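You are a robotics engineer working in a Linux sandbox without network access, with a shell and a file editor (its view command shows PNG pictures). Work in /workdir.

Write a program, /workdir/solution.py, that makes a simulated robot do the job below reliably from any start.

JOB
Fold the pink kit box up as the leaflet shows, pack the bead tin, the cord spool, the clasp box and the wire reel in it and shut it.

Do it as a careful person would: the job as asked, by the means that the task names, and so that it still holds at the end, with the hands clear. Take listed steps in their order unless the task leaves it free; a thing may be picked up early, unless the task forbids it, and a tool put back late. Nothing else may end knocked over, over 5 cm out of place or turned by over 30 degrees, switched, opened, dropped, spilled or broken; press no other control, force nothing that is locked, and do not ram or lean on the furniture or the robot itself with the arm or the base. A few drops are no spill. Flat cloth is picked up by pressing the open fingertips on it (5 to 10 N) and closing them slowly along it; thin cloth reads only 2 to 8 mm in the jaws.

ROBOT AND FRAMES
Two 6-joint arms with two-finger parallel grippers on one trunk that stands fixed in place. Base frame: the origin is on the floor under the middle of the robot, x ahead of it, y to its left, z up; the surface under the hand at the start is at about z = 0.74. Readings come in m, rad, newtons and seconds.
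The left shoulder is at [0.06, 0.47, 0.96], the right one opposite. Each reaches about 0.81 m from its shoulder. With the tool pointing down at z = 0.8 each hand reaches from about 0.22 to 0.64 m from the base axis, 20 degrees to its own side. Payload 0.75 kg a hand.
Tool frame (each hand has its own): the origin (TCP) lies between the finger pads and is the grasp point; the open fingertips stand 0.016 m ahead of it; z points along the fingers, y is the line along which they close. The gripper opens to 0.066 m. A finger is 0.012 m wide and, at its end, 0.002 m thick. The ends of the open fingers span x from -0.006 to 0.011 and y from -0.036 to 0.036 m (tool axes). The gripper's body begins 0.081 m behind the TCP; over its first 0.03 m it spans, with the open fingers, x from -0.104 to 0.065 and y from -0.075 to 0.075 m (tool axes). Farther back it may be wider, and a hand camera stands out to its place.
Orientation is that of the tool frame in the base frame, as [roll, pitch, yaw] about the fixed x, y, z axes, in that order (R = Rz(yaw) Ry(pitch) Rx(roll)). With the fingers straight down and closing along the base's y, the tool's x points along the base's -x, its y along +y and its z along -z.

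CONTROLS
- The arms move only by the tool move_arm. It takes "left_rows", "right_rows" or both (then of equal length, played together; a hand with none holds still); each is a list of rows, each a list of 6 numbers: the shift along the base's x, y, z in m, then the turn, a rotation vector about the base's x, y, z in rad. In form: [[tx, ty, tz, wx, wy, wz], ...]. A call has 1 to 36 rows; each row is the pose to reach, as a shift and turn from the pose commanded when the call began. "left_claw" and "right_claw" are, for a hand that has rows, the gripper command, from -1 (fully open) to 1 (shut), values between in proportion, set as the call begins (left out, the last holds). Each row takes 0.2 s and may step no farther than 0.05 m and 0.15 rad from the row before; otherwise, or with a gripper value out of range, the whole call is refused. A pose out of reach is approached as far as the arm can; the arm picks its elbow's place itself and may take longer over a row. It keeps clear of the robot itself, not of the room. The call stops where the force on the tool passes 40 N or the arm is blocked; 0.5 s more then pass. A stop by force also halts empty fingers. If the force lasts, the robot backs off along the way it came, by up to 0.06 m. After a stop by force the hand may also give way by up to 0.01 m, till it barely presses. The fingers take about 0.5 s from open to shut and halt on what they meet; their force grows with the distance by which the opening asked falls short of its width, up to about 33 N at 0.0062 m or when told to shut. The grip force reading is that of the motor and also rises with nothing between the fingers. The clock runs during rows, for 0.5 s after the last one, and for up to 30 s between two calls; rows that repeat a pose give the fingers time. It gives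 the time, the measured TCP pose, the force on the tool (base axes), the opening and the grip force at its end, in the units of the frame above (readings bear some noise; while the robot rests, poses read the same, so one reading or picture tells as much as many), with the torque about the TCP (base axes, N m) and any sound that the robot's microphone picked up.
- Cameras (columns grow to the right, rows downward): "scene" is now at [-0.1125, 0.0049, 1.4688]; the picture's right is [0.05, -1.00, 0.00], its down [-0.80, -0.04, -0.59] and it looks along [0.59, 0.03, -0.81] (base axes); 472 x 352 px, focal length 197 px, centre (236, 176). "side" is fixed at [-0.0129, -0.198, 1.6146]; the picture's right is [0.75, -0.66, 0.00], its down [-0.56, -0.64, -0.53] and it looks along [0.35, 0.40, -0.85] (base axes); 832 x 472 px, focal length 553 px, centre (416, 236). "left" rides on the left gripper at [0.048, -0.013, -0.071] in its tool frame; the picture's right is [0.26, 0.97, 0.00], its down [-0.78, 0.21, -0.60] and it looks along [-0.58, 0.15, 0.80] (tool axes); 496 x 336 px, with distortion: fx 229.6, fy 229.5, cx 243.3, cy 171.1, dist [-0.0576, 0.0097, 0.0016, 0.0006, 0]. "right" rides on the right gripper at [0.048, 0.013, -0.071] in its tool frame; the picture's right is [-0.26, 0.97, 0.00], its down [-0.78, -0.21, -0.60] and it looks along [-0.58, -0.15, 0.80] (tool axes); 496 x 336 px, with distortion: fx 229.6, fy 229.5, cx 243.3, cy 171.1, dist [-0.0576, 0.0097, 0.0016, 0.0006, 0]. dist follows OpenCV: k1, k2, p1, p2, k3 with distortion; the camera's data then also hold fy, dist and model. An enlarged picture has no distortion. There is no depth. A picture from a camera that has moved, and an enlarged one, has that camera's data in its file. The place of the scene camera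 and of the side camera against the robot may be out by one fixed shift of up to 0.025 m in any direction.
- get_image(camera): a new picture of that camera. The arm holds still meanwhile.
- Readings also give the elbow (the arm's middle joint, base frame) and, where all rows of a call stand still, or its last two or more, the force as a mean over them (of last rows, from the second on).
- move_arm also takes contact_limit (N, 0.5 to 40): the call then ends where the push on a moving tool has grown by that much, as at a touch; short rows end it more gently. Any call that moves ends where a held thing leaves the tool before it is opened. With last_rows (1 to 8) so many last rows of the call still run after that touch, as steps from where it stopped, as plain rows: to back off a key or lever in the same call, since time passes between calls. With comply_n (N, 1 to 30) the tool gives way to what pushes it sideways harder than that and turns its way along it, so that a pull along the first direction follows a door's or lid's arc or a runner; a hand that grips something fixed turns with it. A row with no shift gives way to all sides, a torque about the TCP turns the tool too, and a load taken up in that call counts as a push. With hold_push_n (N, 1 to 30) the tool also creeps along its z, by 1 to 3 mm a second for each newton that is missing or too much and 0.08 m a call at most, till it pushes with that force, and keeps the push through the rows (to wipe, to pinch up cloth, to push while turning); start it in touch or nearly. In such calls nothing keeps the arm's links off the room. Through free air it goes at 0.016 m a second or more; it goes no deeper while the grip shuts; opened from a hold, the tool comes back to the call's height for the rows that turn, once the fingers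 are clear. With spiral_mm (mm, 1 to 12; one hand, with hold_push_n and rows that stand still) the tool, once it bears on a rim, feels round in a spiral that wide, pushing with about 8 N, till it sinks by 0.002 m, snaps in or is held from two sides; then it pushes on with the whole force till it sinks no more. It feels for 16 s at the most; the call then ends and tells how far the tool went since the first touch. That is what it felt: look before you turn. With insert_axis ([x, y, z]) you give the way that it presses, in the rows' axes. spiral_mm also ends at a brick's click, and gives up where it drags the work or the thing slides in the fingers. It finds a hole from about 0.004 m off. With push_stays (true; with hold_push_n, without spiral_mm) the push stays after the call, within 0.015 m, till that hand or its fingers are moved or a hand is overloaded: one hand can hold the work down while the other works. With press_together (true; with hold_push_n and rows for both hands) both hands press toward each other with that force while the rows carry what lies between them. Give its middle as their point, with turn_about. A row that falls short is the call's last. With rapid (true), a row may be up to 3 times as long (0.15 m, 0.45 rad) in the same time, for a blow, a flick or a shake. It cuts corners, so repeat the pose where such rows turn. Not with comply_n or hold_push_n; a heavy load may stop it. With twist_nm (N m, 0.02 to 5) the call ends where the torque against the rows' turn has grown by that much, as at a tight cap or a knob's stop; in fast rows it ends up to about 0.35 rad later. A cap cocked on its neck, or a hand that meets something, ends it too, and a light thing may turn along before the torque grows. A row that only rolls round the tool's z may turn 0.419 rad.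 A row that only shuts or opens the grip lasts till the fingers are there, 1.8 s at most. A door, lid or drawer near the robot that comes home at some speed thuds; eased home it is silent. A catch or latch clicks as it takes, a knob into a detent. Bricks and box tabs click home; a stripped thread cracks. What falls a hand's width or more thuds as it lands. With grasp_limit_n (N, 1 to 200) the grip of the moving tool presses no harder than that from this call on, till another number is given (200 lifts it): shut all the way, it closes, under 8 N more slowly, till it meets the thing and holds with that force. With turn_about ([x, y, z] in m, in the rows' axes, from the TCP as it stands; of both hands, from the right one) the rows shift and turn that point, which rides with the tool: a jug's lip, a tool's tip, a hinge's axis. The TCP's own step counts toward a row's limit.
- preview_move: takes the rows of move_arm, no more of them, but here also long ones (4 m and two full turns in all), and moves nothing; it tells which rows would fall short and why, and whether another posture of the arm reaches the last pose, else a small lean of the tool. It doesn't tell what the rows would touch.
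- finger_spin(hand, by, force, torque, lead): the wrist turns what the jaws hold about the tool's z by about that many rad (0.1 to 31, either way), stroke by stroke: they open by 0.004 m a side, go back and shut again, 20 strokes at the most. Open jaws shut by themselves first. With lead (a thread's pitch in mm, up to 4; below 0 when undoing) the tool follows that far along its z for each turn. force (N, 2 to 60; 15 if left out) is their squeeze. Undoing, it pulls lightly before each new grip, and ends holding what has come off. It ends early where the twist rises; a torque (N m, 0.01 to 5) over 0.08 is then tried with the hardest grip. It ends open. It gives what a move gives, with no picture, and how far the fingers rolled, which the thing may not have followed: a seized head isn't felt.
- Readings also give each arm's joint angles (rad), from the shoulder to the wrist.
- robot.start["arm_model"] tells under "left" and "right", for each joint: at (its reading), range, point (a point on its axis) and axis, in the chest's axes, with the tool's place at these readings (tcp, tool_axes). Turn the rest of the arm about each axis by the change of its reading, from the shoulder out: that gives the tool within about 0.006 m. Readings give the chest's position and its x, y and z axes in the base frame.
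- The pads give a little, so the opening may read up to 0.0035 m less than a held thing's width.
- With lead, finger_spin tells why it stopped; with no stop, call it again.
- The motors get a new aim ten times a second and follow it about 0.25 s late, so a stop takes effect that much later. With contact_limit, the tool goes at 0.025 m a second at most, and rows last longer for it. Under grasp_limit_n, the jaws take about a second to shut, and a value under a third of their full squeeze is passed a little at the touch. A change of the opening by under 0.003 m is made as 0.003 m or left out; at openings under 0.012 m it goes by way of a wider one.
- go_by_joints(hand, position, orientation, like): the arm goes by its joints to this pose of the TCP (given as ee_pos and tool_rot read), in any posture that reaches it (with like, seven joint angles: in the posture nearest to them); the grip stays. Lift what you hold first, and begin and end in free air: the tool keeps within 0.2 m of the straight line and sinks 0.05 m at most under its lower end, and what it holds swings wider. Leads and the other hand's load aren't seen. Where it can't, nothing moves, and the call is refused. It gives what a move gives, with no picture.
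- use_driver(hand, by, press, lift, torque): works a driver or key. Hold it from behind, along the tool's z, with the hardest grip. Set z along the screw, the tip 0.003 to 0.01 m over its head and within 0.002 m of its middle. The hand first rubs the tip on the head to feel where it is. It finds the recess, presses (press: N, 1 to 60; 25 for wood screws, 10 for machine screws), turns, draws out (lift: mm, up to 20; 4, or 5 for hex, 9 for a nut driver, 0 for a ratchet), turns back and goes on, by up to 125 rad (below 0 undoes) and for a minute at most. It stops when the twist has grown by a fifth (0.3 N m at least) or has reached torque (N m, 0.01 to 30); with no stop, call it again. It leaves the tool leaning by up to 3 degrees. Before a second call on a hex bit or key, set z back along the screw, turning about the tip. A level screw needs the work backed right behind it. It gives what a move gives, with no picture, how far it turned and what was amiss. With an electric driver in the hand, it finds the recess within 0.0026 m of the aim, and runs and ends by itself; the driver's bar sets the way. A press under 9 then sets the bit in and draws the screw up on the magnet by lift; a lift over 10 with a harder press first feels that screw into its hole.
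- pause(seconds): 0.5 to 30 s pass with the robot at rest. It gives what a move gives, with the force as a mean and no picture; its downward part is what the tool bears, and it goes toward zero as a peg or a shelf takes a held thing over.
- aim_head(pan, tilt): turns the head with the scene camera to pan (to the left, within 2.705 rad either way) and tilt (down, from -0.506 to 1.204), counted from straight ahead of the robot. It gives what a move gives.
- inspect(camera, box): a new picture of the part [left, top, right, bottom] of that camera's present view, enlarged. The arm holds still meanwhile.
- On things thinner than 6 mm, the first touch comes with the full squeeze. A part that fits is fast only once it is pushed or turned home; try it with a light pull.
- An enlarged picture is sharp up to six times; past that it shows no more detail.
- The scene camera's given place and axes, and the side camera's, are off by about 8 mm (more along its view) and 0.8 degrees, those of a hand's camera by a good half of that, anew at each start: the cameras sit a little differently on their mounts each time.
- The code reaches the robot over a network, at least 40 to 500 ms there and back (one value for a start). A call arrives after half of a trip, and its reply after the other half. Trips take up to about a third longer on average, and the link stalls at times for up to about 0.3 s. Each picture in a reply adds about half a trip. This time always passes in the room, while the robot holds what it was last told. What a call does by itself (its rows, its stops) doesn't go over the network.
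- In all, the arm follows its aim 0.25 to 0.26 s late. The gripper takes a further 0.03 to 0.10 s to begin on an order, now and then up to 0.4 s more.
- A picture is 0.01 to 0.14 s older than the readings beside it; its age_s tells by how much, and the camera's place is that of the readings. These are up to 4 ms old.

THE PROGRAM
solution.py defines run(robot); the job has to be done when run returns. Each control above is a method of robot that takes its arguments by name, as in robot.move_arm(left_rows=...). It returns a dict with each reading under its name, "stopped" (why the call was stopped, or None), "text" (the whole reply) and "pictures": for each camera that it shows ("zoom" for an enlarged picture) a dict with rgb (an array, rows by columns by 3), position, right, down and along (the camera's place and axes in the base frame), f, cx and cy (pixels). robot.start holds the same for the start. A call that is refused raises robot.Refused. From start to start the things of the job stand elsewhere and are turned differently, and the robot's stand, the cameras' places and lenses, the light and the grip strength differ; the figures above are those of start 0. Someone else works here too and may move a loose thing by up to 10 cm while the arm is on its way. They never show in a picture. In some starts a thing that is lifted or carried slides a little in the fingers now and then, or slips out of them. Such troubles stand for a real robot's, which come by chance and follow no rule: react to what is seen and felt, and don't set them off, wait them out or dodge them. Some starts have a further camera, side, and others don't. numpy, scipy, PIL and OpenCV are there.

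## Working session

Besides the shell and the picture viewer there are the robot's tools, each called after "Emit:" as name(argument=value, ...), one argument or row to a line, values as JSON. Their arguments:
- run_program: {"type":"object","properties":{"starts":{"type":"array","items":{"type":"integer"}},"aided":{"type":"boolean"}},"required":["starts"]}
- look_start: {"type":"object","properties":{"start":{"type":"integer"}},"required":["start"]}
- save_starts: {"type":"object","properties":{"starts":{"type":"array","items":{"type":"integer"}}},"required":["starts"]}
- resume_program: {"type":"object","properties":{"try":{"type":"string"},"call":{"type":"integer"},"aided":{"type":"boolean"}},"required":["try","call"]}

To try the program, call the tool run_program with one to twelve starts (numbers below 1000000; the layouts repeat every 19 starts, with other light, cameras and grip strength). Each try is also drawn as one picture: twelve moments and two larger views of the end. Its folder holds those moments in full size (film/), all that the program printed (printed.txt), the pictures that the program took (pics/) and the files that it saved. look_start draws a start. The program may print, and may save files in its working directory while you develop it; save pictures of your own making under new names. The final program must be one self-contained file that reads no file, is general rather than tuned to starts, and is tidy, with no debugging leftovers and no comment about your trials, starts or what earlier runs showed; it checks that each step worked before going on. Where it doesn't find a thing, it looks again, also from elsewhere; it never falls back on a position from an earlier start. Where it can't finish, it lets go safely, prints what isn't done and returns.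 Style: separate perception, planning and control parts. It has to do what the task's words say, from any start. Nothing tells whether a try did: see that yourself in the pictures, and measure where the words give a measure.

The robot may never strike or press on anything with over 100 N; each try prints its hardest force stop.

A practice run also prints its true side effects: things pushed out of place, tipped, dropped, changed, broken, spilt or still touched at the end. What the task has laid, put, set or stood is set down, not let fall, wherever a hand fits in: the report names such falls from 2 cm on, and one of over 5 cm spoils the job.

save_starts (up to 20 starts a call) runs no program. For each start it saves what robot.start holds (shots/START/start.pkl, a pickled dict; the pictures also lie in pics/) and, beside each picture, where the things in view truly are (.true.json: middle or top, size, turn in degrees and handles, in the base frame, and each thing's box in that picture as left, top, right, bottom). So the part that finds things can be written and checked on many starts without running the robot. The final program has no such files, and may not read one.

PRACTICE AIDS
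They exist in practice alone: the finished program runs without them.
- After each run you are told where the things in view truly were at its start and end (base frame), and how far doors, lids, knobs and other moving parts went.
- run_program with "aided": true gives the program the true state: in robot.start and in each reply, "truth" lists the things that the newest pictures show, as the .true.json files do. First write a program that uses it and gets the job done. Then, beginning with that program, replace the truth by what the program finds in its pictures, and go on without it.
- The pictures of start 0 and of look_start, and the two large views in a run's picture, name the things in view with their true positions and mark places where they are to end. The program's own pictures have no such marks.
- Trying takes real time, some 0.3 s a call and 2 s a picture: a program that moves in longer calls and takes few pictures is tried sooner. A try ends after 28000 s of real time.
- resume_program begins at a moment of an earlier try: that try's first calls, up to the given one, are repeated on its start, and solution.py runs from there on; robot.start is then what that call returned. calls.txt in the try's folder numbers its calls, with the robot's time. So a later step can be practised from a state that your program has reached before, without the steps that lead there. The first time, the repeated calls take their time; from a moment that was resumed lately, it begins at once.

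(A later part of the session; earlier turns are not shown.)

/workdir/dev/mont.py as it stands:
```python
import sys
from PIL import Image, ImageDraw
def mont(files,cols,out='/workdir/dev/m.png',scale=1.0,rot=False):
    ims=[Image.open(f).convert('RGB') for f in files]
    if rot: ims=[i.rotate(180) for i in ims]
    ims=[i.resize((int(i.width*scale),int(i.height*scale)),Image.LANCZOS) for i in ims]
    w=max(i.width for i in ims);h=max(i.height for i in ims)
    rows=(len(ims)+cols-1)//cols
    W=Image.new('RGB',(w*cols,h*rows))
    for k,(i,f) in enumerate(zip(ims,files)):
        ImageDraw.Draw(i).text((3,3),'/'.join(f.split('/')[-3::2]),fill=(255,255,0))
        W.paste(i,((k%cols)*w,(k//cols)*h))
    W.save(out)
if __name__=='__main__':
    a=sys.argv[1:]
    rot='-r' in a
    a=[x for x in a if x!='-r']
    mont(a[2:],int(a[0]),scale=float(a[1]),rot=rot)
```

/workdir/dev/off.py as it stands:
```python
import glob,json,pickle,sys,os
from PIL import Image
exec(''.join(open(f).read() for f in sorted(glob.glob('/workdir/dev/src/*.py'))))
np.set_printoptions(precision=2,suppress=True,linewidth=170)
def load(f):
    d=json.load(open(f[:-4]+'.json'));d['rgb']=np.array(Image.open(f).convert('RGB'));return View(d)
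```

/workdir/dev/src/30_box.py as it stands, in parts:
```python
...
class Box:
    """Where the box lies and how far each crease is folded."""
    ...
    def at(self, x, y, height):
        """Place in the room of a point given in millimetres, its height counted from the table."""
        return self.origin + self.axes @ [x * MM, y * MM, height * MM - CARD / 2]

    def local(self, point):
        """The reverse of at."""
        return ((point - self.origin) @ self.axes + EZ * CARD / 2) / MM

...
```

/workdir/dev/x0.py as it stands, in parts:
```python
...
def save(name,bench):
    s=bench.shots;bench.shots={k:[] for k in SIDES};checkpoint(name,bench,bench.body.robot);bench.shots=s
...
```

Emit:
run_program(
  starts=[0,1,11,13,14,15,18,8],
  aided=true,
)

```text
start 0: the program ran to its end; ended at 94 s after 47 calls; force stops 0; side effects: none; picture: runs/067_start0/film.png
truly, at the start (base frame, m): pink kit box middle [0.274, 0.224, 0.741], turned -113.0 degrees; bead tin middle [0.432, -0.054, 0.759], turned -35.0 degrees; pink kit box inside top [0.275, 0.223, 0.743], turned -113.0 degrees; cord spool middle [0.366, -0.008, 0.759], turned -35.0 degrees; clasp box middle [0.32, -0.073, 0.759], turned -35.0 degrees; wire reel middle [0.386, -0.119, 0.758], turned -35.0 degrees; pink kit box left back ear middle [0.403, 0.289, 0.741], turned to 0.0 degrees (shut 90.0, open 0.0); pink kit box left lid wing middle [0.486, 0.244, 0.741], turned to 0.0 degrees (shut 90.0, open 0.0); pink kit box left side middle [0.316, 0.326, 0.741], turned to 0.0 degrees (shut 90.0, open 0.0); pink kit box back wall middle [0.362, 0.187, 0.741], turned to -0.0 degrees (shut 90.0, open 0.0); pink kit box lid middle [0.445, 0.153, 0.741], turned to -0.0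 degrees (shut 90.0, open 0.0); goods board middle [0.376, -0.063, 0.745], turned -35.0 degrees; pink kit box lid flap middle [0.524, 0.12, 0.741], turned to 0.0 degrees (shut 90.0, open 0.0); pink kit box left front ear middle [0.226, 0.363, 0.741], turned to -0.0 degrees (shut 90.0, open 0.0); pink kit box right back ear middle [0.319, 0.086, 0.741], turned to 0.0 degrees (shut 90.0, open 0.0); pink kit box right lid wing middle [0.409, 0.06, 0.741], turned to 0.0 degrees (shut 90.0, open 0.0)
truly, at the end (base frame, m): pink kit box middle [0.274, 0.224, 0.741], turned -113.0 degrees; bead tin middle [0.432, -0.054, 0.759], turned -35.0 degrees; pink kit box inside top [0.275, 0.223, 0.743], turned -113.0 degrees; cord spool middle [0.366, -0.008, 0.759], turned -35.0 degrees; clasp box middle [0.32, -0.073, 0.759], turned -35.0 degrees; wire reel middle [0.386, -0.119, 0.758], turned -35.0 degrees; pink kit box left front ear middle [0.226, 0.363, 0.741], turned to -0.0 degrees (shut 90.0, open 0.0); pink kit box left side middle [0.316, 0.326, 0.741], turned to 0.0 degrees (shut 90.0, open 0.0); pink kit box front wall middle [0.186, 0.261, 0.741], turned to -0.0 degrees (shut 90.0, open 0.0); pink kit box wall top middle [0.161, 0.271, 0.741], turned to -0.0 degrees (shut 90.0, open 0.0); pink kit box inner wall middle [0.136, 0.281, 0.741], turned to -0.0 degrees (shut 90.0, open 0.0); pink kit box left back ear middle [0.403, 0.289, 0.741], turned to 0.0 degrees (shut 90.0, open 0.0); pink kit box back wall middle [0.362, 0.187, 0.741], turned to -0.0 degrees (shut 90.0, open 0.0); kit box leaflet middle [0.533, 0.625, 0.873], turned -80.0 degrees; pink kit box right front ear middle [0.141, 0.16, 0.741], turned to -0.0 degrees (shut 90.0, open 0.0); pink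 kit box left lid wing middle [0.486, 0.244, 0.741], turned to 0.0 degrees (shut 90.0, open 0.0)
truly, parts that move: pink kit box left back ear turns from 90 (shut) to 0 (open) degrees: 0 at the start, 0 to 0 on the way, 0 at the end; pink kit box left lid wing turns from 90 (shut) to 0 (open) degrees: 0 at the start, 0 to 0 on the way, 0 at the end; pink kit box left side turns from 90 (shut) to 0 (open) degrees: 0 at the start, 0 to 0 on the way, 0 at the end; pink kit box back wall turns from 90 (shut) to 0 (open) degrees: -0 at the start, -0 to -0 on the way, -0 at the end; pink kit box lid turns from 90 (shut) to 0 (open) degrees: -0 at the start, -0 to -0 on the way, -0 at the end; pink kit box lid flap turns from 90 (shut) to 0 (open) degrees: 0 at the start, 0 to 0 on the way, 0 at the end; pink kit box left front ear turns from 90 (shut) to 0 (open) degrees: -0 at the start, -0 to -0 on the way, -0 at the end; pink kit box right back ear turns from 90 (shut) to 0 (open) degrees: 0 at the start, 0 to 0 on the way, 0 at the end
EXC

start 1: the program ran to its end; ended at 1018 s after 528 calls; force stops 0; side effects: none; picture: runs/067_start1/film.png
truly, at the start (base frame, m): pink kit box middle [0.273, 0.038, 0.741], turned -82.0 degrees; bead tin middle [0.328, -0.274, 0.759], turned -139.0 degrees; pink kit box inside top [0.275, 0.038, 0.743], turned -82.0 degrees; cord spool middle [0.388, -0.222, 0.759], turned -139.0 degrees; clasp box middle [0.336, -0.162, 0.759], turned -139.0 degrees; wire reel middle [0.276, -0.214, 0.758], turned -139.0 degrees; pink kit box back wall middle [0.368, 0.052, 0.741], turned to -0.0 degrees (shut 90.0, open 0.0); pink kit box right back ear middle [0.382, -0.057, 0.741], turned to 0.0 degrees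 (shut 90.0, open 0.0); pink kit box lid middle [0.457, 0.064, 0.741], turned to -0.0 degrees (shut 90.0, open 0.0); pink kit box left back ear middle [0.352, 0.16, 0.741], turned to 0.0 degrees (shut 90.0, open 0.0); pink kit box right side middle [0.289, -0.071, 0.741], turned to 0.0 degrees (shut 90.0, open 0.0); pink kit box right lid wing middle [0.474, -0.034, 0.741], turned to 0.0 degrees (shut 90.0, open 0.0); pink kit box left side middle [0.258, 0.147, 0.741], turned to 0.0 degrees (shut 90.0, open 0.0); goods board middle [0.332, -0.218, 0.745], turned -139.0 degrees; pink kit box left lid wing middle [0.446, 0.163, 0.741], turned to 0.0 degrees (shut 90.0, open 0.0); pink kit box front wall middle [0.179, 0.025, 0.741], turned to -0.0 degrees (shut 90.0, open 0.0)
truly, at the end (base frame, m): pink kit box middle [0.344, 0.037, 0.741], turned 2.0 degrees; bead tin middle [0.381, 0.014, 0.752], turned -50.0 degrees; pink kit box inside top [0.344, 0.039, 0.743], turned 2.0 degrees; cord spool middle [0.312, 0.014, 0.752], turned -49.0 degrees; clasp box middle [0.313, 0.065, 0.752], turned -89.0 degrees; wire reel middle [0.376, 0.067, 0.751], turned -51.0 degrees; pink kit box back wall middle [0.341, 0.11, 0.765], turned to 87.3 degrees (shut 90.0, open 0.0); pink kit box right back ear middle [0.402, 0.108, 0.765], turned to 89.4 degrees (shut 90.0, open 0.0); pink kit box left back ear middle [0.281, 0.103, 0.765], turned to 89.5 degrees (shut 90.0, open 0.0); kit box leaflet middle [0.559, 0.494, 0.873], turned -82.0 degrees; pink kit box lid middle [0.344, 0.044, 0.788], turned to 92.8 degrees (shut 90.0, open 0.0); goods board middle [0.334, -0.223, 0.745], turned -141.0 degrees; pink kit box right lid wing middle [0.426, 0.044, 0.771], turned to 89.1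 degrees (shut 90.0, open 0.0); pink kit box left lid wing middle [0.261, 0.038, 0.771], turned to 87.6 degrees (shut 90.0, open 0.0); pink kit box right side middle [0.431, 0.04, 0.765], turned to 89.2 degrees (shut 90.0, open 0.0); pink kit box left side middle [0.257, 0.034, 0.765], turned to 89.2 degrees (shut 90.0, open 0.0)
truly, parts that move: pink kit box back wall turns from 90 (shut) to 0 (open) degrees: -0 at the start, -1 to 90.6 on the way, 87.3 at the end; pink kit box right back ear turns from 90 (shut) to 0 (open) degrees: 0 at the start, -34.7 to 149.4 on the way, 89.4 at the end; pink kit box lid turns from 90 (shut) to 0 (open) degrees: -0 at the start, -0.2 to 92.8 on the way, 92.8 at the end; pink kit box left back ear turns from 90 (shut) to 0 (open) degrees: 0 at the start, -24.2 to 149.9 on the way, 89.5 at the end; pink kit box right side turns from 90 (shut) to 0 (open) degrees: 0 at the start, 0 to 148.2 on the way, 89.2 at the end; pink kit box right lid wing turns from 90 (shut) to 0 (open) degrees: 0 at the start, 0 to 153 on the way, 89.1 at the end; pink kit box left side turns from 90 (shut) to 0 (open) degrees: 0 at the start, -0.1 to 144.8 on the way, 89.2 at the end; pink kit box left lid wing turns from 90 (shut) to 0 (open) degrees: 0 at the start, 0 to 148.1 on the way, 87.6 at the end

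start 11: the program ran to its end; ended at 108 s after 50 calls; force stops 0; side effects: kit board was pushed out of place; picture: runs/067_start11/film.png
truly, at the start (base frame, m): pink kit box middle [0.321, 0.228, 0.741], turned -68.0 degrees; bead tin middle [0.398, -0.135, 0.759], turned -67.0 degrees; pink kit box inside top [0.323, 0.228, 0.743], turned -68.0 degrees; cord spool middle [0.367, -0.061, 0.759], turned -67.0 degrees; clasp box middle [0.293, -0.092, 0.759], turned -67.0 degrees; wire reel middle [0.324, -0.166, 0.758], turned -67.0 degrees; goods board middle [0.345, -0.113, 0.745], turned -67.0 degrees; pink kit box right side middle [0.362, 0.125, 0.741], turned to 0.0 degrees (shut 90.0, open 0.0); pink kit box right front ear middle [0.271, 0.089, 0.741], turned to -0.0 degrees (shut 90.0, open 0.0); pink kit box front wall middle [0.233, 0.193, 0.741], turned to -0.0 degrees (shut 90.0, open 0.0); pink kit box wall top middle [0.208, 0.183, 0.741], turned to -0.0 degrees (shut 90.0, open 0.0); pink kit box right back ear middle [0.45, 0.16, 0.741], turned to 0.0 degrees (shut 90.0, open 0.0); pink kit box back wall middle [0.41, 0.263, 0.741], turned to -0.0 degrees (shut 90.0, open 0.0); pink kit box inner wall middle [0.183, 0.173, 0.741], turned to 0.0 degrees (shut 90.0, open 0.0); pink kit box left side middle [0.281, 0.33, 0.741], turned to 0.0 degrees (shut 90.0, open 0.0); pink kit box left front ear middle [0.19, 0.294, 0.741], turned to -0.0 degrees (shut 90.0, open 0.0)
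truly, at the end (base frame, m): pink kit box middle [0.321, 0.228, 0.741], turned -68.0 degrees; bead tin middle [0.348, -0.395, 0.759], turned -69.0 degrees; pink kit box inside top [0.323, 0.228, 0.743], turned -68.0 degrees; cord spool middle [0.319, -0.321, 0.759], turned -69.0 degrees; clasp box middle [0.245, -0.35, 0.759], turned -69.0 degrees; wire reel middle [0.274, -0.424, 0.758], turned -69.0 degrees; goods board middle [0.297, -0.372, 0.745], turned -69.0 degrees; pink kit box left side middle [0.281, 0.33, 0.741], turned to 0.0 degrees (shut 90.0, open 0.0); pink kit box left back ear middle [0.369, 0.365, 0.741], turned to 0.0 degrees (shut 90.0, open 0.0); pink kit box left front ear middle [0.19, 0.294, 0.741], turned to -0.0 degrees (shut 90.0, open 0.0); pink kit box left lid wing middle [0.46, 0.389, 0.741], turned to 0.0 degrees (shut 90.0, open 0.0); pink kit box back wall middle [0.41, 0.263, 0.741], turned to -0.0 degrees (shut 90.0, open 0.0); pink kit box front wall middle [0.233, 0.193, 0.741], turned to -0.0 degrees (shut 90.0, open 0.0); pink kit box wall top middle [0.208, 0.183, 0.741], turned to -0.0 degrees (shut 90.0, open 0.0); pink kit box lid middle [0.494, 0.296, 0.741], turned to 0.0 degrees (shut 90.0, open 0.0); pink kit box inner wall middle [0.183, 0.173, 0.741], turned to 0.0 degrees (shut 90.0, open 0.0)
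truly, parts that move: pink kit box right side turns from 90 (shut) to 0 (open) degrees: 0 at the start, 0 to 0 on the way, 0 at the end; pink kit box right front ear turns from 90 (shut) to 0 (open) degrees: -0 at the start, -0 to -0 on the way, -0 at the end; pink kit box front wall turns from 90 (shut) to 0 (open) degrees: -0 at the start, -0 to -0 on the way, -0 at the end; pink kit box wall top turns from 90 (shut) to 0 (open) degrees: -0 at the start, -0 to -0 on the way, -0 at the end; pink kit box right back ear turns from 90 (shut) to 0 (open) degrees: 0 at the start, 0 to 0 on the way, 0 at the end; pink kit box back wall turns from 90 (shut) to 0 (open) degrees: -0 at the start, -0 to -0 on the way, -0 at the end; pink kit box inner wall turns from 90 (shut) to 0 (open) degrees: 0 at the start, 0 to 0 on the way, 0 at the end; pink kit box left side turns from 90 (shut) to 0 (open) degrees: 0 at the start, 0 to 0 on the way, 0 at the end
EXC

start 13: the program ran to its end; ended at 995 s after 536 calls; force stops 0; side effects: none; picture: runs/067_start13/film.png
truly, at the start (base frame, m): pink kit box middle [0.322, 0.128, 0.741], turned -63.0 degrees; bead tin middle [0.384, -0.129, 0.759], turned 108.0 degrees; pink kit box inside top [0.324, 0.129, 0.743], turned -63.0 degrees; cord spool middle [0.408, -0.205, 0.759], turned 108.0 degrees; clasp box middle [0.484, -0.181, 0.759], turned 108.0 degrees; wire reel middle [0.46, -0.104, 0.758], turned 108.0 degrees; pink kit box right side middle [0.373, 0.03, 0.741], turned to 0.0 degrees (shut 90.0, open 0.0); goods board middle [0.434, -0.155, 0.745], turned 108.0 degrees; pink kit box front wall middle [0.238, 0.085, 0.741], turned to -0.0 degrees (shut 90.0, open 0.0); pink kit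 box right front ear middle [0.286, -0.014, 0.741], turned to -0.0 degrees (shut 90.0, open 0.0); pink kit box back wall middle [0.407, 0.172, 0.741], turned to -0.0 degrees (shut 90.0, open 0.0); pink kit box right back ear middle [0.457, 0.073, 0.741], turned to 0.0 degrees (shut 90.0, open 0.0); pink kit box wall top middle [0.214, 0.073, 0.741], turned to -0.0 degrees (shut 90.0, open 0.0); pink kit box inner wall middle [0.19, 0.061, 0.741], turned to -0.0 degrees (shut 90.0, open 0.0); pink kit box left side middle [0.272, 0.226, 0.741], turned to 0.0 degrees (shut 90.0, open 0.0); pink kit box left front ear middle [0.186, 0.182, 0.741], turned to -0.0 degrees (shut 90.0, open 0.0)
truly, at the end (base frame, m): pink kit box middle [0.341, 0.034, 0.741], turned -1.0 degrees; bead tin middle [0.377, 0.064, 0.752], turned -165.0 degrees; pink kit box inside top [0.341, 0.035, 0.743], turned -1.0 degrees; cord spool middle [0.375, 0.008, 0.752], turned -165.0 degrees; clasp box middle [0.309, 0.018, 0.752], turned -90.0 degrees; wire reel middle [0.31, 0.066, 0.751], turned -165.0 degrees; pink kit box back wall middle [0.342, 0.106, 0.765], turned to 87.3 degrees (shut 90.0, open 0.0); pink kit box right back ear middle [0.403, 0.101, 0.765], turned to 89.5 degrees (shut 90.0, open 0.0); pink kit box left back ear middle [0.282, 0.103, 0.765], turned to 89.4 degrees (shut 90.0, open 0.0); pink kit box lid middle [0.341, 0.041, 0.788], turned to 92.7 degrees (shut 90.0, open 0.0); pink kit box right lid wing middle [0.423, 0.037, 0.771], turned to 89.0 degrees (shut 90.0, open 0.0); pink kit box left lid wing middle [0.26, 0.039, 0.771], turned to 92.6 degrees (shut 90.0, open 0.0); pink kit box right side middle [0.428, 0.032, 0.765], turned to 89.2 degrees (shut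 90.0, open 0.0); pink kit box left side middle [0.254, 0.035, 0.765], turned to 89.5 degrees (shut 90.0, open 0.0); pink kit box wall top middle [0.34, -0.035, 0.789], turned to 81.9 degrees (shut 90.0, open 0.0); pink kit box lid flap middle [0.34, -0.027, 0.769], turned to 86.1 degrees (shut 90.0, open 0.0)
truly, parts that move: pink kit box right side turns from 90 (shut) to 0 (open) degrees: 0 at the start, 0 to 148.6 on the way, 89.2 at the end; pink kit box front wall turns from 90 (shut) to 0 (open) degrees: -0 at the start, -0 to 90.6 on the way, 89.5 at the end; pink kit box right front ear turns from 90 (shut) to 0 (open) degrees: -0 at the start, -35.9 to 151.4 on the way, 89.6 at the end; pink kit box back wall turns from 90 (shut) to 0 (open) degrees: -0 at the start, -1.1 to 90.6 on the way, 87.3 at the end; pink kit box right back ear turns from 90 (shut) to 0 (open) degrees: 0 at the start, -35.8 to 142.3 on the way, 89.5 at the end; pink kit box wall top turns from 90 (shut) to 0 (open) degrees: -0 at the start, -0 to 92.3 on the way, 81.9 at the end; pink kit box inner wall turns from 90 (shut) to 0 (open) degrees: -0 at the start, -0 to 100.2 on the way, 98 at the end; pink kit box left side turns from 90 (shut) to 0 (open) degrees: 0 at the start, -0.3 to 151 on the way, 89.5 at the end
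EXC

start 14: the program ran to its end; ended at 363 s after 188 calls; force stops 0; side effects: kit board was pushed out of place; kit box is still touched; picture: runs/067_start14/film.png
truly, at the start (base frame, m): pink kit box middle [0.297, 0.018, 0.741], turned -119.0 degrees; bead tin middle [0.348, -0.287, 0.759], turned 155.0 degrees; pink kit box inside top [0.298, 0.017, 0.743], turned -119.0 degrees; cord spool middle [0.42, -0.321, 0.759], turned 155.0 degrees; clasp box middle [0.454, -0.249, 0.759], turned 155.0 degrees; wire reel middle [0.382, -0.215, 0.758], turned 155.0 degrees; pink kit box right side middle [0.244, -0.079, 0.741], turned to 0.0 degrees (shut 90.0, open 0.0); pink kit box back wall middle [0.38, -0.027, 0.741], turned to -0.0 degrees (shut 90.0, open 0.0); goods board middle [0.401, -0.268, 0.745], turned 155.0 degrees; pink kit box front wall middle [0.213, 0.064, 0.741], turned to -0.0 degrees (shut 90.0, open 0.0); pink kit box right back ear middle [0.327, -0.124, 0.741], turned to 0.0 degrees (shut 90.0, open 0.0); pink kit box right front ear middle [0.158, -0.032, 0.741], turned to -0.0 degrees (shut 90.0, open 0.0); pink kit box wall top middle [0.189, 0.077, 0.741], turned to -0.0 degrees (shut 90.0, open 0.0); pink kit box left side middle [0.349, 0.115, 0.741], turned to 0.0 degrees (shut 90.0, open 0.0); pink kit box inner wall middle [0.166, 0.089, 0.741], turned to -0.0 degrees (shut 90.0, open 0.0); pink kit box left back ear middle [0.432, 0.069, 0.741], turned to 0.0 degrees (shut 90.0, open 0.0)
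truly, at the end (base frame, m): pink kit box middle [0.401, -0.011, 0.741], turned -100.0 degrees; bead tin middle [0.278, -0.408, 0.759], turned 155.0 degrees; pink kit box inside top [0.403, -0.011, 0.743], turned -100.0 degrees; cord spool middle [0.351, -0.442, 0.759], turned 155.0 degrees; clasp box middle [0.385, -0.369, 0.759], turned 155.0 degrees; wire reel middle [0.312, -0.335, 0.758], turned 155.0 degrees; pink kit box left back ear middle [0.51, 0.066, 0.765], turned to -12.4 degrees (shut 90.0, open 0.0); pink kit box right side middle [0.387, -0.099, 0.765], turned to 83.4 degrees (shut 90.0, open 0.0); pink kit box back wall middle [0.495, -0.026, 0.741], turned to 0.0 degrees (shut 90.0, open 0.0); pink kit box front wall middle [0.307, 0.005, 0.742], turned to 0.0 degrees (shut 90.0, open 0.0); pink kit box left side middle [0.416, 0.076, 0.765], turned to 86.3 degrees (shut 90.0, open 0.0); pink kit box right back ear middle [0.479, -0.119, 0.764], turned to -11.6 degrees (shut 90.0, open 0.0); pink kit box left lid wing middle [0.604, 0.057, 0.742], turned to 0.3 degrees (shut 90.0, open 0.0); pink kit box right front ear middle [0.29, -0.088, 0.764], turned to -11.6 degrees (shut 90.0, open 0.0); pink kit box wall top middle [0.281, 0.01, 0.742], turned to -0.1 degrees (shut 90.0, open 0.0); pink kit box inner wall middle [0.255, 0.014, 0.742], turned to -0.0 degrees (shut 90.0, open 0.0)
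truly, parts that move: pink kit box right side turns from 90 (shut) to 0 (open) degrees: 0 at the start, 0 to 145.6 on the way, 83.4 at the end; pink kit box back wall turns from 90 (shut) to 0 (open) degrees: -0 at the start, -0.6 to 1.3 on the way, 0 at the end; pink kit box front wall turns from 90 (shut) to 0 (open) degrees: -0 at the start, -0 to 0.3 on the way, 0 at the end; pink kit box right back ear turns from 90 (shut) to 0 (open) degrees: 0 at the start, -26.3 to 0.1 on the way, -11.6 at the end; pink kit box right front ear turns from 90 (shut) to 0 (open) degrees: -0 at the start, -26.3 to 0.1 on the way, -11.6 at the end; pink kit box wall top turns from 90 (shut) to 0 (open) degrees: -0 at the start, -0.1 to -0 on the way, -0.1 at the end; pink kit box left side turns from 90 (shut) to 0 (open) degrees: 0 at the start, -0.1 to 146.4 on the way, 86.3 at the end; pink kit box inner wall turns from 90 (shut) to 0 (open) degrees: -0 at the start, -0 to -0 on the way, -0 at the end
EXC

start 15: the program ran to its end; ended at 13 s after 10 calls; force stops 0; side effects: none; picture: runs/067_start15/film.png
truly, at the start (base frame, m): pink kit box middle [0.296, 0.262, 0.741], turned -96.0 degrees; bead tin middle [0.443, -0.105, 0.759], turned -71.0 degrees; pink kit box inside top [0.298, 0.261, 0.743], turned -96.0 degrees; cord spool middle [0.417, -0.029, 0.759], turned -71.0 degrees; clasp box middle [0.341, -0.056, 0.759], turned -71.0 degrees; wire reel middle [0.368, -0.131, 0.758], turned -71.0 degrees; pink kit box back wall middle [0.391, 0.251, 0.741], turned to -0.0 degrees (shut 90.0, open 0.0); goods board middle [0.392, -0.08, 0.745], turned -71.0 degrees; pink kit box right back ear middle [0.379, 0.142, 0.741], turned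 to 0.0 degrees (shut 90.0, open 0.0); pink kit box right side middle [0.285, 0.152, 0.741], turned to 0.0 degrees (shut 90.0, open 0.0); pink kit box lid middle [0.481, 0.242, 0.741], turned to -0.0 degrees (shut 90.0, open 0.0); pink kit box right lid wing middle [0.473, 0.142, 0.741], turned to 0.0 degrees (shut 90.0, open 0.0); pink kit box left back ear middle [0.402, 0.361, 0.741], turned to 0.0 degrees (shut 90.0, open 0.0); pink kit box left side middle [0.308, 0.371, 0.741], turned to 0.0 degrees (shut 90.0, open 0.0); pink kit box front wall middle [0.202, 0.272, 0.741], turned to -0.0 degrees (shut 90.0, open 0.0); pink kit box right front ear middle [0.188, 0.163, 0.741], turned to -0.0 degrees (shut 90.0, open 0.0)
truly, at the end (base frame, m): pink kit box middle [0.296, 0.262, 0.741], turned -96.0 degrees; bead tin middle [0.443, -0.105, 0.759], turned -71.0 degrees; pink kit box inside top [0.298, 0.261, 0.743], turned -96.0 degrees; cord spool middle [0.417, -0.029, 0.759], turned -71.0 degrees; clasp box middle [0.341, -0.056, 0.759], turned -71.0 degrees; wire reel middle [0.368, -0.131, 0.758], turned -71.0 degrees; pink kit box left front ear middle [0.211, 0.382, 0.741], turned to -0.0 degrees (shut 90.0, open 0.0); pink kit box left side middle [0.308, 0.371, 0.741], turned to 0.0 degrees (shut 90.0, open 0.0); pink kit box left back ear middle [0.402, 0.361, 0.741], turned to 0.0 degrees (shut 90.0, open 0.0); pink kit box front wall middle [0.202, 0.272, 0.741], turned to -0.0 degrees (shut 90.0, open 0.0); pink kit box wall top middle [0.175, 0.275, 0.741], turned to -0.0 degrees (shut 90.0, open 0.0); pink kit box inner wall middle [0.149, 0.278, 0.741], turned to -0.0 degrees (shut 90.0, open 0.0); pink kit box back wall middle [0.391, 0.251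, 0.741], turned to -0.0 degrees (shut 90.0, open 0.0); pink kit box left lid wing middle [0.494, 0.34, 0.741], turned to 0.0 degrees (shut 90.0, open 0.0); pink kit box right front ear middle [0.188, 0.163, 0.741], turned to -0.0 degrees (shut 90.0, open 0.0); pink kit box right side middle [0.285, 0.152, 0.741], turned to 0.0 degrees (shut 90.0, open 0.0)
truly, parts that move: pink kit box back wall turns from 90 (shut) to 0 (open) degrees: -0 at the start, -0 to -0 on the way, -0 at the end; pink kit box right back ear turns from 90 (shut) to 0 (open) degrees: 0 at the start, 0 to 0 on the way, 0 at the end; pink kit box right side turns from 90 (shut) to 0 (open) degrees: 0 at the start, 0 to 0 on the way, 0 at the end; pink kit box lid turns from 90 (shut) to 0 (open) degrees: -0 at the start, -0 to -0 on the way, -0 at the end; pink kit box right lid wing turns from 90 (shut) to 0 (open) degrees: 0 at the start, 0 to 0 on the way, 0 at the end; pink kit box left back ear turns from 90 (shut) to 0 (open) degrees: 0 at the start, 0 to 0 on the way, 0 at the end; pink kit box left side turns from 90 (shut) to 0 (open) degrees: 0 at the start, 0 to 0 on the way, 0 at the end; pink kit box front wall turns from 90 (shut) to 0 (open) degrees: -0 at the start, -0 to -0 on the way, -0 at the end
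EXC

start 18: the program ran to its end; ended at 9 s after 8 calls; force stops 0; side effects: none; picture: runs/067_start18/film.png
truly, at the start (base frame, m): pink kit box middle [0.343, -0.031, 0.741], turned -59.0 degrees; bead tin middle [0.384, -0.364, 0.759], turned -99.0 degrees; pink kit box inside top [0.345, -0.031, 0.743], turned -59.0 degrees; cord spool middle [0.396, -0.285, 0.759], turned -99.0 degrees; clasp box middle [0.317, -0.273, 0.759], turned -99.0 degrees; wire reel middle [0.305, -0.352, 0.758], turned -99.0 degrees; pink kit box front wall middle [0.261, -0.08, 0.741], turned to -0.0 degrees (shut 90.0, open 0.0); pink kit box left side middle [0.287, 0.063, 0.741], turned to 0.0 degrees (shut 90.0, open 0.0); pink kit box left front ear middle [0.203, 0.013, 0.741], turned to -0.0 degrees (shut 90.0, open 0.0); pink kit box wall top middle [0.238, -0.094, 0.741], turned to -0.0 degrees (shut 90.0, open 0.0); pink kit box inner wall middle [0.216, -0.107, 0.741], turned to -0.0 degrees (shut 90.0, open 0.0); pink kit box back wall middle [0.425, 0.017, 0.741], turned to -0.0 degrees (shut 90.0, open 0.0); pink kit box left back ear middle [0.369, 0.111, 0.741], turned to 0.0 degrees (shut 90.0, open 0.0); pink kit box right side middle [0.4, -0.126, 0.741], turned to 0.0 degrees (shut 90.0, open 0.0); pink kit box right front ear middle [0.316, -0.176, 0.741], turned to -0.0 degrees (shut 90.0, open 0.0); pink kit box right back ear middle [0.481, -0.078, 0.741], turned to 0.0 degrees (shut 90.0, open 0.0)
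truly, at the end (base frame, m): pink kit box middle [0.343, -0.031, 0.741], turned -59.0 degrees; bead tin middle [0.384, -0.364, 0.759], turned -99.0 degrees; pink kit box inside top [0.345, -0.031, 0.743], turned -59.0 degrees; cord spool middle [0.396, -0.285, 0.759], turned -99.0 degrees; clasp box middle [0.317, -0.273, 0.759], turned -99.0 degrees; wire reel middle [0.305, -0.352, 0.758], turned -99.0 degrees; goods board middle [0.35, -0.319, 0.745], turned -99.0 degrees; pink kit box right front ear middle [0.316, -0.176, 0.741], turned to -0.0 degrees (shut 90.0, open 0.0); pink kit box inner wall middle [0.216, -0.107, 0.741], turned to -0.0 degrees (shut 90.0, open 0.0); kit box leaflet middle [0.641, 0.398, 0.873], turned -103.0 degrees; pink kit box right side middle [0.4, -0.126, 0.741], turned to 0.0 degrees (shut 90.0, open 0.0); pink kit box wall top middle [0.238, -0.094, 0.741], turned to -0.0 degrees (shut 90.0, open 0.0); pink kit box left back ear middle [0.369, 0.111, 0.741], turned to 0.0 degrees (shut 90.0, open 0.0); pink kit box left lid wing middle [0.454, 0.15, 0.741], turned to 0.0 degrees (shut 90.0, open 0.0); pink kit box front wall middle [0.261, -0.08, 0.741], turned to -0.0 degrees (shut 90.0, open 0.0); pink kit box left side middle [0.287, 0.063, 0.741], turned to 0.0 degrees (shut 90.0, open 0.0)
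truly, parts that move: pink kit box front wall turns from 90 (shut) to 0 (open) degrees: -0 at the start, -0 to -0 on the way, -0 at the end; pink kit box left side turns from 90 (shut) to 0 (open) degrees: 0 at the start, 0 to 0 on the way, 0 at the end; pink kit box left front ear turns from 90 (shut) to 0 (open) degrees: -0 at the start, -0 to -0 on the way, -0 at the end; pink kit box wall top turns from 90 (shut) to 0 (open) degrees: -0 at the start, -0 to -0 on the way, -0 at the end; pink kit box inner wall turns from 90 (shut) to 0 (open) degrees: -0 at the start, -0 to -0 on the way, -0 at the end; pink kit box back wall turns from 90 (shut) to 0 (open) degrees: -0 at the start, -0 to -0 on the way, -0 at the end; pink kit box left back ear turns from 90 (shut) to 0 (open) degrees: 0 at the start, 0 to 0 on the way, 0 at the end; pink kit box right side turns from 90 (shut) to 0 (open) degrees: 0 at the start, 0 to 0 on the way, 0 at the end
EXC

start 8: the program ran to its end; ended at 994 s after 517 calls; force stops 1, the hardest at 40 N; side effects: kit board was pushed out of place; picture: runs/067_start8/film.png
truly, at the start (base frame, m): pink kit box middle [0.344, 0.175, 0.741], turned -97.0 degrees; bead tin middle [0.473, -0.086, 0.759], turned -15.0 degrees; pink kit box inside top [0.346, 0.175, 0.743], turned -97.0 degrees; cord spool middle [0.395, -0.066, 0.759], turned -15.0 degrees; clasp box middle [0.375, -0.143, 0.759], turned -15.0 degrees; wire reel middle [0.452, -0.164, 0.758], turned -15.0 degrees; goods board middle [0.424, -0.115, 0.745], turned -15.0 degrees; pink kit box right side middle [0.331, 0.066, 0.741], turned to 0.0 degrees (shut 90.0, open 0.0); pink kit box front wall middle [0.249, 0.186, 0.741], turned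 to -0.0 degrees (shut 90.0, open 0.0); pink kit box right front ear middle [0.235, 0.077, 0.741], turned to -0.0 degrees (shut 90.0, open 0.0); pink kit box back wall middle [0.439, 0.164, 0.741], turned to -0.0 degrees (shut 90.0, open 0.0); pink kit box wall top middle [0.223, 0.189, 0.741], turned to -0.0 degrees (shut 90.0, open 0.0); pink kit box right back ear middle [0.425, 0.055, 0.741], turned to 0.0 degrees (shut 90.0, open 0.0); pink kit box inner wall middle [0.196, 0.192, 0.741], turned to -0.0 degrees (shut 90.0, open 0.0); pink kit box left side middle [0.357, 0.284, 0.741], turned to 0.0 degrees (shut 90.0, open 0.0); pink kit box left front ear middle [0.26, 0.296, 0.741], turned to -0.0 degrees (shut 90.0, open 0.0)
truly, at the end (base frame, m): pink kit box middle [0.341, 0.074, 0.741], turned 0.0 degrees; bead tin middle [0.377, 0.106, 0.752], turned 76.0 degrees; pink kit box inside top [0.341, 0.075, 0.743], turned 0.0 degrees; cord spool middle [0.31, 0.106, 0.752], turned 75.0 degrees; clasp box middle [0.31, 0.05, 0.752], turned 90.0 degrees; wire reel middle [0.374, 0.052, 0.751], turned 75.0 degrees; goods board middle [0.348, -0.352, 0.745], turned -16.0 degrees; pink kit box back wall middle [0.341, 0.146, 0.765], turned to 87.3 degrees (shut 90.0, open 0.0); pink kit box left back ear middle [0.281, 0.142, 0.765], turned to 89.5 degrees (shut 90.0, open 0.0); pink kit box lid middle [0.341, 0.081, 0.788], turned to 92.7 degrees (shut 90.0, open 0.0); pink kit box left lid wing middle [0.258, 0.078, 0.771], turned to 88.3 degrees (shut 90.0, open 0.0); pink kit box left side middle [0.254, 0.074, 0.765], turned to 89.2 degrees (shut 90.0, open 0.0); pink kit box right side middle [0.428, 0.073, 0.765], turned to 89.2 degrees (shut 90.0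, open 0.0); pink kit box wall top middle [0.34, 0.005, 0.789], turned to 78.4 degrees (shut 90.0, open 0.0); pink kit box lid flap middle [0.34, 0.013, 0.769], turned to 86.9 degrees (shut 90.0, open 0.0); pink kit box inner wall middle [0.34, 0.009, 0.767], turned to 100.5 degrees (shut 90.0, open 0.0)
truly, parts that move: pink kit box right side turns from 90 (shut) to 0 (open) degrees: 0 at the start, 0 to 146.8 on the way, 89.2 at the end; pink kit box front wall turns from 90 (shut) to 0 (open) degrees: -0 at the start, -0 to 90.6 on the way, 89.5 at the end; pink kit box right front ear turns from 90 (shut) to 0 (open) degrees: -0 at the start, -28 to 150.2 on the way, 89.6 at the end; pink kit box back wall turns from 90 (shut) to 0 (open) degrees: -0 at the start, -1.1 to 90.6 on the way, 87.3 at the end; pink kit box wall top turns from 90 (shut) to 0 (open) degrees: -0 at the start, -0.1 to 91.6 on the way, 78.4 at the end; pink kit box right back ear turns from 90 (shut) to 0 (open) degrees: 0 at the start, -28 to 154.8 on the way, 89.5 at the end; pink kit box inner wall turns from 90 (shut) to 0 (open) degrees: -0 at the start, -0 to 101.9 on the way, 100.5 at the end; pink kit box left side turns from 90 (shut) to 0 (open) degrees: 0 at the start, -0.2 to 147.1 on the way, 89.2 at the end
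EXC
```

```bash
cd /workdir; for s in 0 11 13 14 15 18 8; do echo "== $s"; ls -la --time-style=+%T runs/067_start$s/out.txt | cut -c30-50; grep -E "^spot" runs/067_start$s/out.txt; grep -E "^  File|Error|Failed" runs/067_start$s/out.txt | sed 's/.*, in //' | tr '\n' '>' | cut -c1-400; echo; done; grep ^spot runs/067_start1/out.txt
```

```text
== 0
 18:41:31 runs/067_st
run>main>see_board>KeyError: 'goods board'>

== 11
 18:41:24 runs/067_st
run>main>slide_board>go>follow>follow>play>    raise Failed(f"a move was cut short: {why}")><run_path>.Failed: a move was cut short: out of reach>

== 13
9 19:00:41 runs/067_s
spot [-33.6   2.8] true [-27.7   1.7]
run>main>slide_board>see_board>KeyError: 'goods board'>

== 14
 18:46:09 runs/067_st
spot [ 28.5 -19.5] true [ 25.4 -11. ]
run>main>fold_ears>fold_ear>go>follow>follow>play>    raise Failed(f"a move was cut short: {why}")><run_path>.Failed: a move was cut short: out of reach>

== 15
 18:39:55 runs/067_st
run>main>get_bearings>sight_blank>cholesky>_raise_linalgerror_nonposdef>    raise LinAlgError("Matrix is not positive definite")>numpy.linalg.LinAlgError: Matrix is not positive definite>

== 18
18:40:14 runs/067_sta
run>main>get_bearings>    raise Failed("the flat box was not found")><run_path>.Failed: the flat box was not found>

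== 8
3 19:00:20 runs/067_s
spot [ 18.7 -18.3] true [ 13.3 -15.1]
run>main>slide_board>go>follow>follow>play>    raise Failed(f"a move was cut short: {why}")><run_path>.Failed: a move was cut short: stopped in row 7 (right hand): the force on the tool passed its limit at 40 N (the readings are from after the stop); the commanded pose is now the measured one>

spot [-24.2 -10.9] true [-24.1 -21.8]
```

```bash
cd /workdir; f(){ sed 's/array//g; s/  */ /g; s/[(),]//g' | cut -c1-190; }; echo 11; grep -vE "^cal|^  File|^    |Trace" runs/067_start11/out.txt | f; grep -E "^   (>>|!!)" runs/067_start11/out.txt | f; echo 8; grep -A12 "CHECKPOINT shut" runs/067_start8/out.txt | f; echo 14;  grep -vE "^cal|^  File|^    |Trace" runs/067_start14/out.txt | f; tail -5 runs/067_start8/calls.txt | cut -c1-300; ls runs/067_start18/pics runs/067_start15/pics | grep png | tr '\n' ' '
```

```text
11
blank 340.2 240.1 21.0 [21 t39] [0.321 0.228 0.741] 22.0 tilt 0
blank 340.2 240.1 21.0 [35 t76] [0.321 0.228 0.741] 22.0 tilt 0
board [0.345 -0.113 0.745] -67.0
board [0.345 -0.113 0.745] -67.0
board [0.297 -0.372 0.745] -69.0
 !! clearance -4 right finger-1 deck call 50
 >> 50 right hand out of reach approached as far as the arm can: row 2 row 2: the arm would meet the robot's body; short by 0.027 m and 0.017 rad
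<run_path>.Failed: a move was cut short: out of reach

 !! clearance -4 right finger-1 deck call 50
 >> 50 right hand out of reach approached as far as the arm can: row 2 row 2: the arm would meet the robot's body; short by 0.027 m and 0.017 rad
8
CHECKPOINT shut call 504
box [509 t983] bw=87 lbe=90 llw=88 ls=89 l=93 rbe=90 rlw=88 rs=89 wt=78 [0.341 0.074 0.741] 90.0 tilt 0
board [0.337 -0.383 0.745] -15.0
 >> 517 stopped in row 7 right hand: the force on the tool passed its limit at 40 N the readings are from after the stop; the commanded pose is now the measured one
Traceback most recent call last:
 File "solution.py" line 1427 in run
 try: mainSpyrobot
 ~~~~^^^^^^^^^^^^
 File "solution.py" line 1577 in main
 slide_boardbenchbench.board_home.xy0.015
 ~~~~~~~~~~~^^^^^^^^^^^^^^^^^^^^^^^^^^^^^^^^^
 File "solution.py" line 981 in slide_board
 body.go"right" end shiftedend 0.008 * unitstart.tip - end.tip step=0.009
14
blank 315.0 5.0 -27.0 [22 t44] [0.297 0.018 0.741] -29.0 tilt 0
blank 315.0 5.0 -27.0 [36 t79] [0.297 0.018 0.741] -29.0 tilt 0
board [0.401 -0.268 0.745] 155.0
board [0.401 -0.268 0.745] 155.0
board [0.331 -0.388 0.745] 155.0
blank 402.7 -10.5 -7.9 [62 t123] [0.384 0.0 0.742] -10.0 tilt 0
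blank 411.2 -16.5 -2.0 [76 t145] [0.392 -0.006 0.742] -4.0 tilt 0
blank 411.2 -16.5 -2.0 [96 t185] [0.392 -0.006 0.742] -4.0 tilt 0
blank 411.2 -16.5 -2.0 [117 t233] [0.392 -0.006 0.742] -4.0 tilt 0
spot [ 28.5 -19.5] true [ 25.4 -11. ]
CHECKPOINT ready call 119
box [140 t274] lfe=1 ls=1 rs=15 [0.39 -0.005 0.741] -5.0 tilt 0
right side 9 N 146 [144 t285] lfe=1 ls=1 rbe=-26 rfe=-26 rs=146 [0.391 -0.003 0.741] -5.0 tilt 0 'l' [-2.6 7.2 4.1] [ 0.2 -1.5 17.6] 0.0 'r' [ -6.  -36.8 46.7] [-1.1 -8.9 8.3] 55.6
box [149 t296] lfe=1 ls=1 rbe=-12 rfe=-12 rs=86 [0.391 -0.003 0.742] -5.0 tilt 0
box [168 t326] lfe=1 ls=13 rbe=-12 rfe=-12 rs=83 [0.399 -0.008 0.741] -8.0 tilt 0
left side 13 N 146 [174 t339] lbe=-28 lfe=-28 ls=146 rbe=-12 rfe=-12 rs=83 [0.401 -0.011 0.741] -9.0 tilt 0 'l' [-3.9 39.3 44.4] [ 1.5 6.4 10. ] 55.3 'r' [-6.1 -5.3 3.2] [ 0.8 0.3 16.5] 0.0
box [179 t348] lbe=-12 lfe=-12 ls=86 rbe=-12 rfe=-12 rs=83 [0.401 -0.011 0.742] -9.0 tilt 0
CHECKPOINT sides call 179
 !! uneasy left [-0.58 1.29 0.19 -0.34 1.75 -0.39] 2 of 10 call 187
 !! uneasy left [-0.58 1.34 0.19 -0.34 1.7 -0.37] 5 of 5 call 188
 >> 188 left hand out of reach approached as far as the arm can: row 3 row 3: joint 2 at its end 1 is at the shoulder; short by 0.011 m and 0.0 rad
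<run_path>.Failed: a move was cut short: out of reach

513 985.9 s move_arm
514 989.0 s move_arm
515 990.3 s move_arm
516 991.6 s move_arm
517 993.8 s move_arm
000_left.png 000_right.png 000_scene.png 000_side.png 005_scene.png 006_zoom.png 007_zoom.png 009_scene.png 010_zoom.png 011_zoom.png 000_left.png 000_right.png 000_scene.png 000_side.png 005_scene.png 007_scene.png 009_scene.png 
```

```bash
cd /workdir; python3 dev/mont.py 3 0.8 $(ls runs/067_start18/pics/*scene.png | head -3) $(ls runs/067_start15/pics/*scene.png | sed -n 2p) $(ls runs/067_start15/pics/*zoom.png | head -2)
```

```text
(no output)
```

View /workdir/dev/m.png

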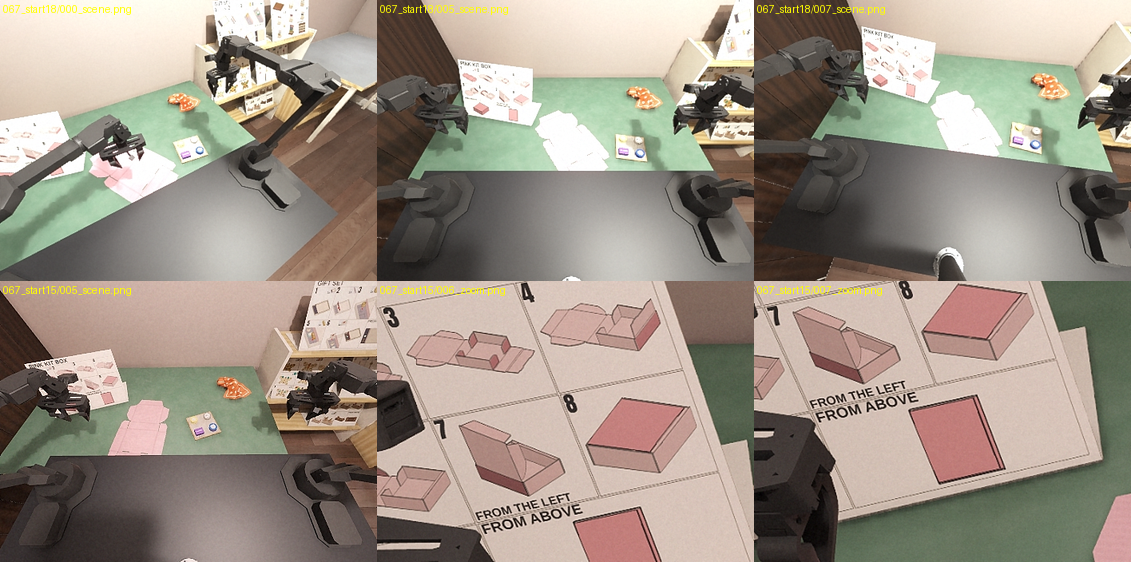

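```bash
cd /workdir
cat > dev/data.py <<'E'
exec(open('/workdir/dev/off.py').read())
def _b(o):
    if isinstance(o,dict):
        if '__cls__' in o: d=o['d'];return Box(d['x'],d['y'],d['yaw'],d['angles'])
        if '__nt__' in o: return globals()[o['__nt__']](*[_b(v) for v in o['v']])
        return {k:_b(v) for k,v in o.items()}
    if type(o) in(list,tuple): return type(o)(_b(v) for v in o)
    return o
def mkview(d):
    v=object.__new__(View);v.__dict__.update(d);return v
def rec(f):
    d=pickle.load(open(f,'rb'));d['view']=mkview(d['view'])
    for k in('gauge','box','prior'):
        if k in d: d[k]=_b(d[k])
    d['f']=f.split('/')[-2][:3]+'s'+f.split('/')[-2].split('start')[1]+'/'+f.split('seen_')[1][:3];return d
def recs(kind,runs='*'): return [rec(f) for f in sorted(glob.glob(f'/workdir/runs/{runs}/seen_*_{kind}.pkl'))]
def mine(d,p):
    t,m=d['gauge'];return m.at(*t.local(np.array(p,float)))
def sheet(ims,cols,w=380,labels=None,out='/workdir/dev/m.png',h=None):
    h=h or max(int(i.shape[0]*w/i.shape[1]) for i in ims);rows=-(-len(ims)//cols);S=np.zeros((rows*h,cols*w,3),np.uint8)
    for k,i in enumerate(ims):
        if i.ndim==2: i=np.dstack([i]*3)
        s=min(w/i.shape[1],h/i.shape[0]);i=cv2.resize(np.ascontiguousarray(i.astype(np.uint8)),None,fx=s,fy=s,interpolation=cv2.INTER_AREA)[:h,:w]
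        if labels: cv2.putText(i,str(labels[k]),(2,11),0,0.38,(255,255,0),1)
        S[k//cols*h:k//cols*h+i.shape[0],k%cols*w:k%cols*w+i.shape[1]]=i
    Image.fromarray(S).save(out)
E
python3 - <<'E'
exec(open('/workdir/dev/data.py').read())
R=recs('box','067_start1');print(len(R),[ (r['f'][-3:],r['creases'],r['view'].rgb.shape[:2]) for r in R][:40])
R=[R[i] for i in(0,1,2,3,4,5,7,8,9,10,11,12,15,17,18,25,27,28,29,30)]
sheet([r['view'].rgb for r in R],5,290,[r['f']+str(r['creases']) for r in R],h=270)
E
```

```text
32 [('141', ('right side',), (352, 472)), ('151', ('right side', 'right front ear', 'right back ear'), (352, 472)), ('170', ('left side',), (352, 472)), ('179', ('left side', 'left front ear', 'left back ear'), (352, 472)), ('195', ('left back ear',), (352, 472)), ('205', ('left front ear',), (352, 472)), ('223', ('right back ear',), (352, 472)), ('232', ('right front ear',), (352, 472)), ('253', ('front wall',), (352, 472)), ('259', ('front wall',), (352, 472)), ('276', (), (352, 472)), ('295', ('lid flap',), (352, 472)), ('307', ('lid flap',), (352, 472)), ('326', ('right lid wing',), (352, 472)), ('335', ('right lid wing',), (352, 472)), ('354', ('left lid wing',), (352, 472)), ('364', ('left lid wing',), (352, 472)), ('383', ('lid',), (352, 472)), ('392', ('back wall',), (352, 472)), ('404', (), (352, 472)), ('406', (), (352, 472)), ('423', (), (352, 472)), ('425', (), (352, 472)), ('442', (), (352, 472)), ('444', (), (352, 472)), ('461', (), (352, 472)), ('463', (), (352, 472)), ('480', ('back wall', 'lid flap'), (352, 472)), ('493', ('lid', 'lid flap'), (352, 472)), ('506', ('lid',), (352, 472)), ('516', ('lid',), (352, 472)), ('528', ('lid',), (352, 472))]
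```

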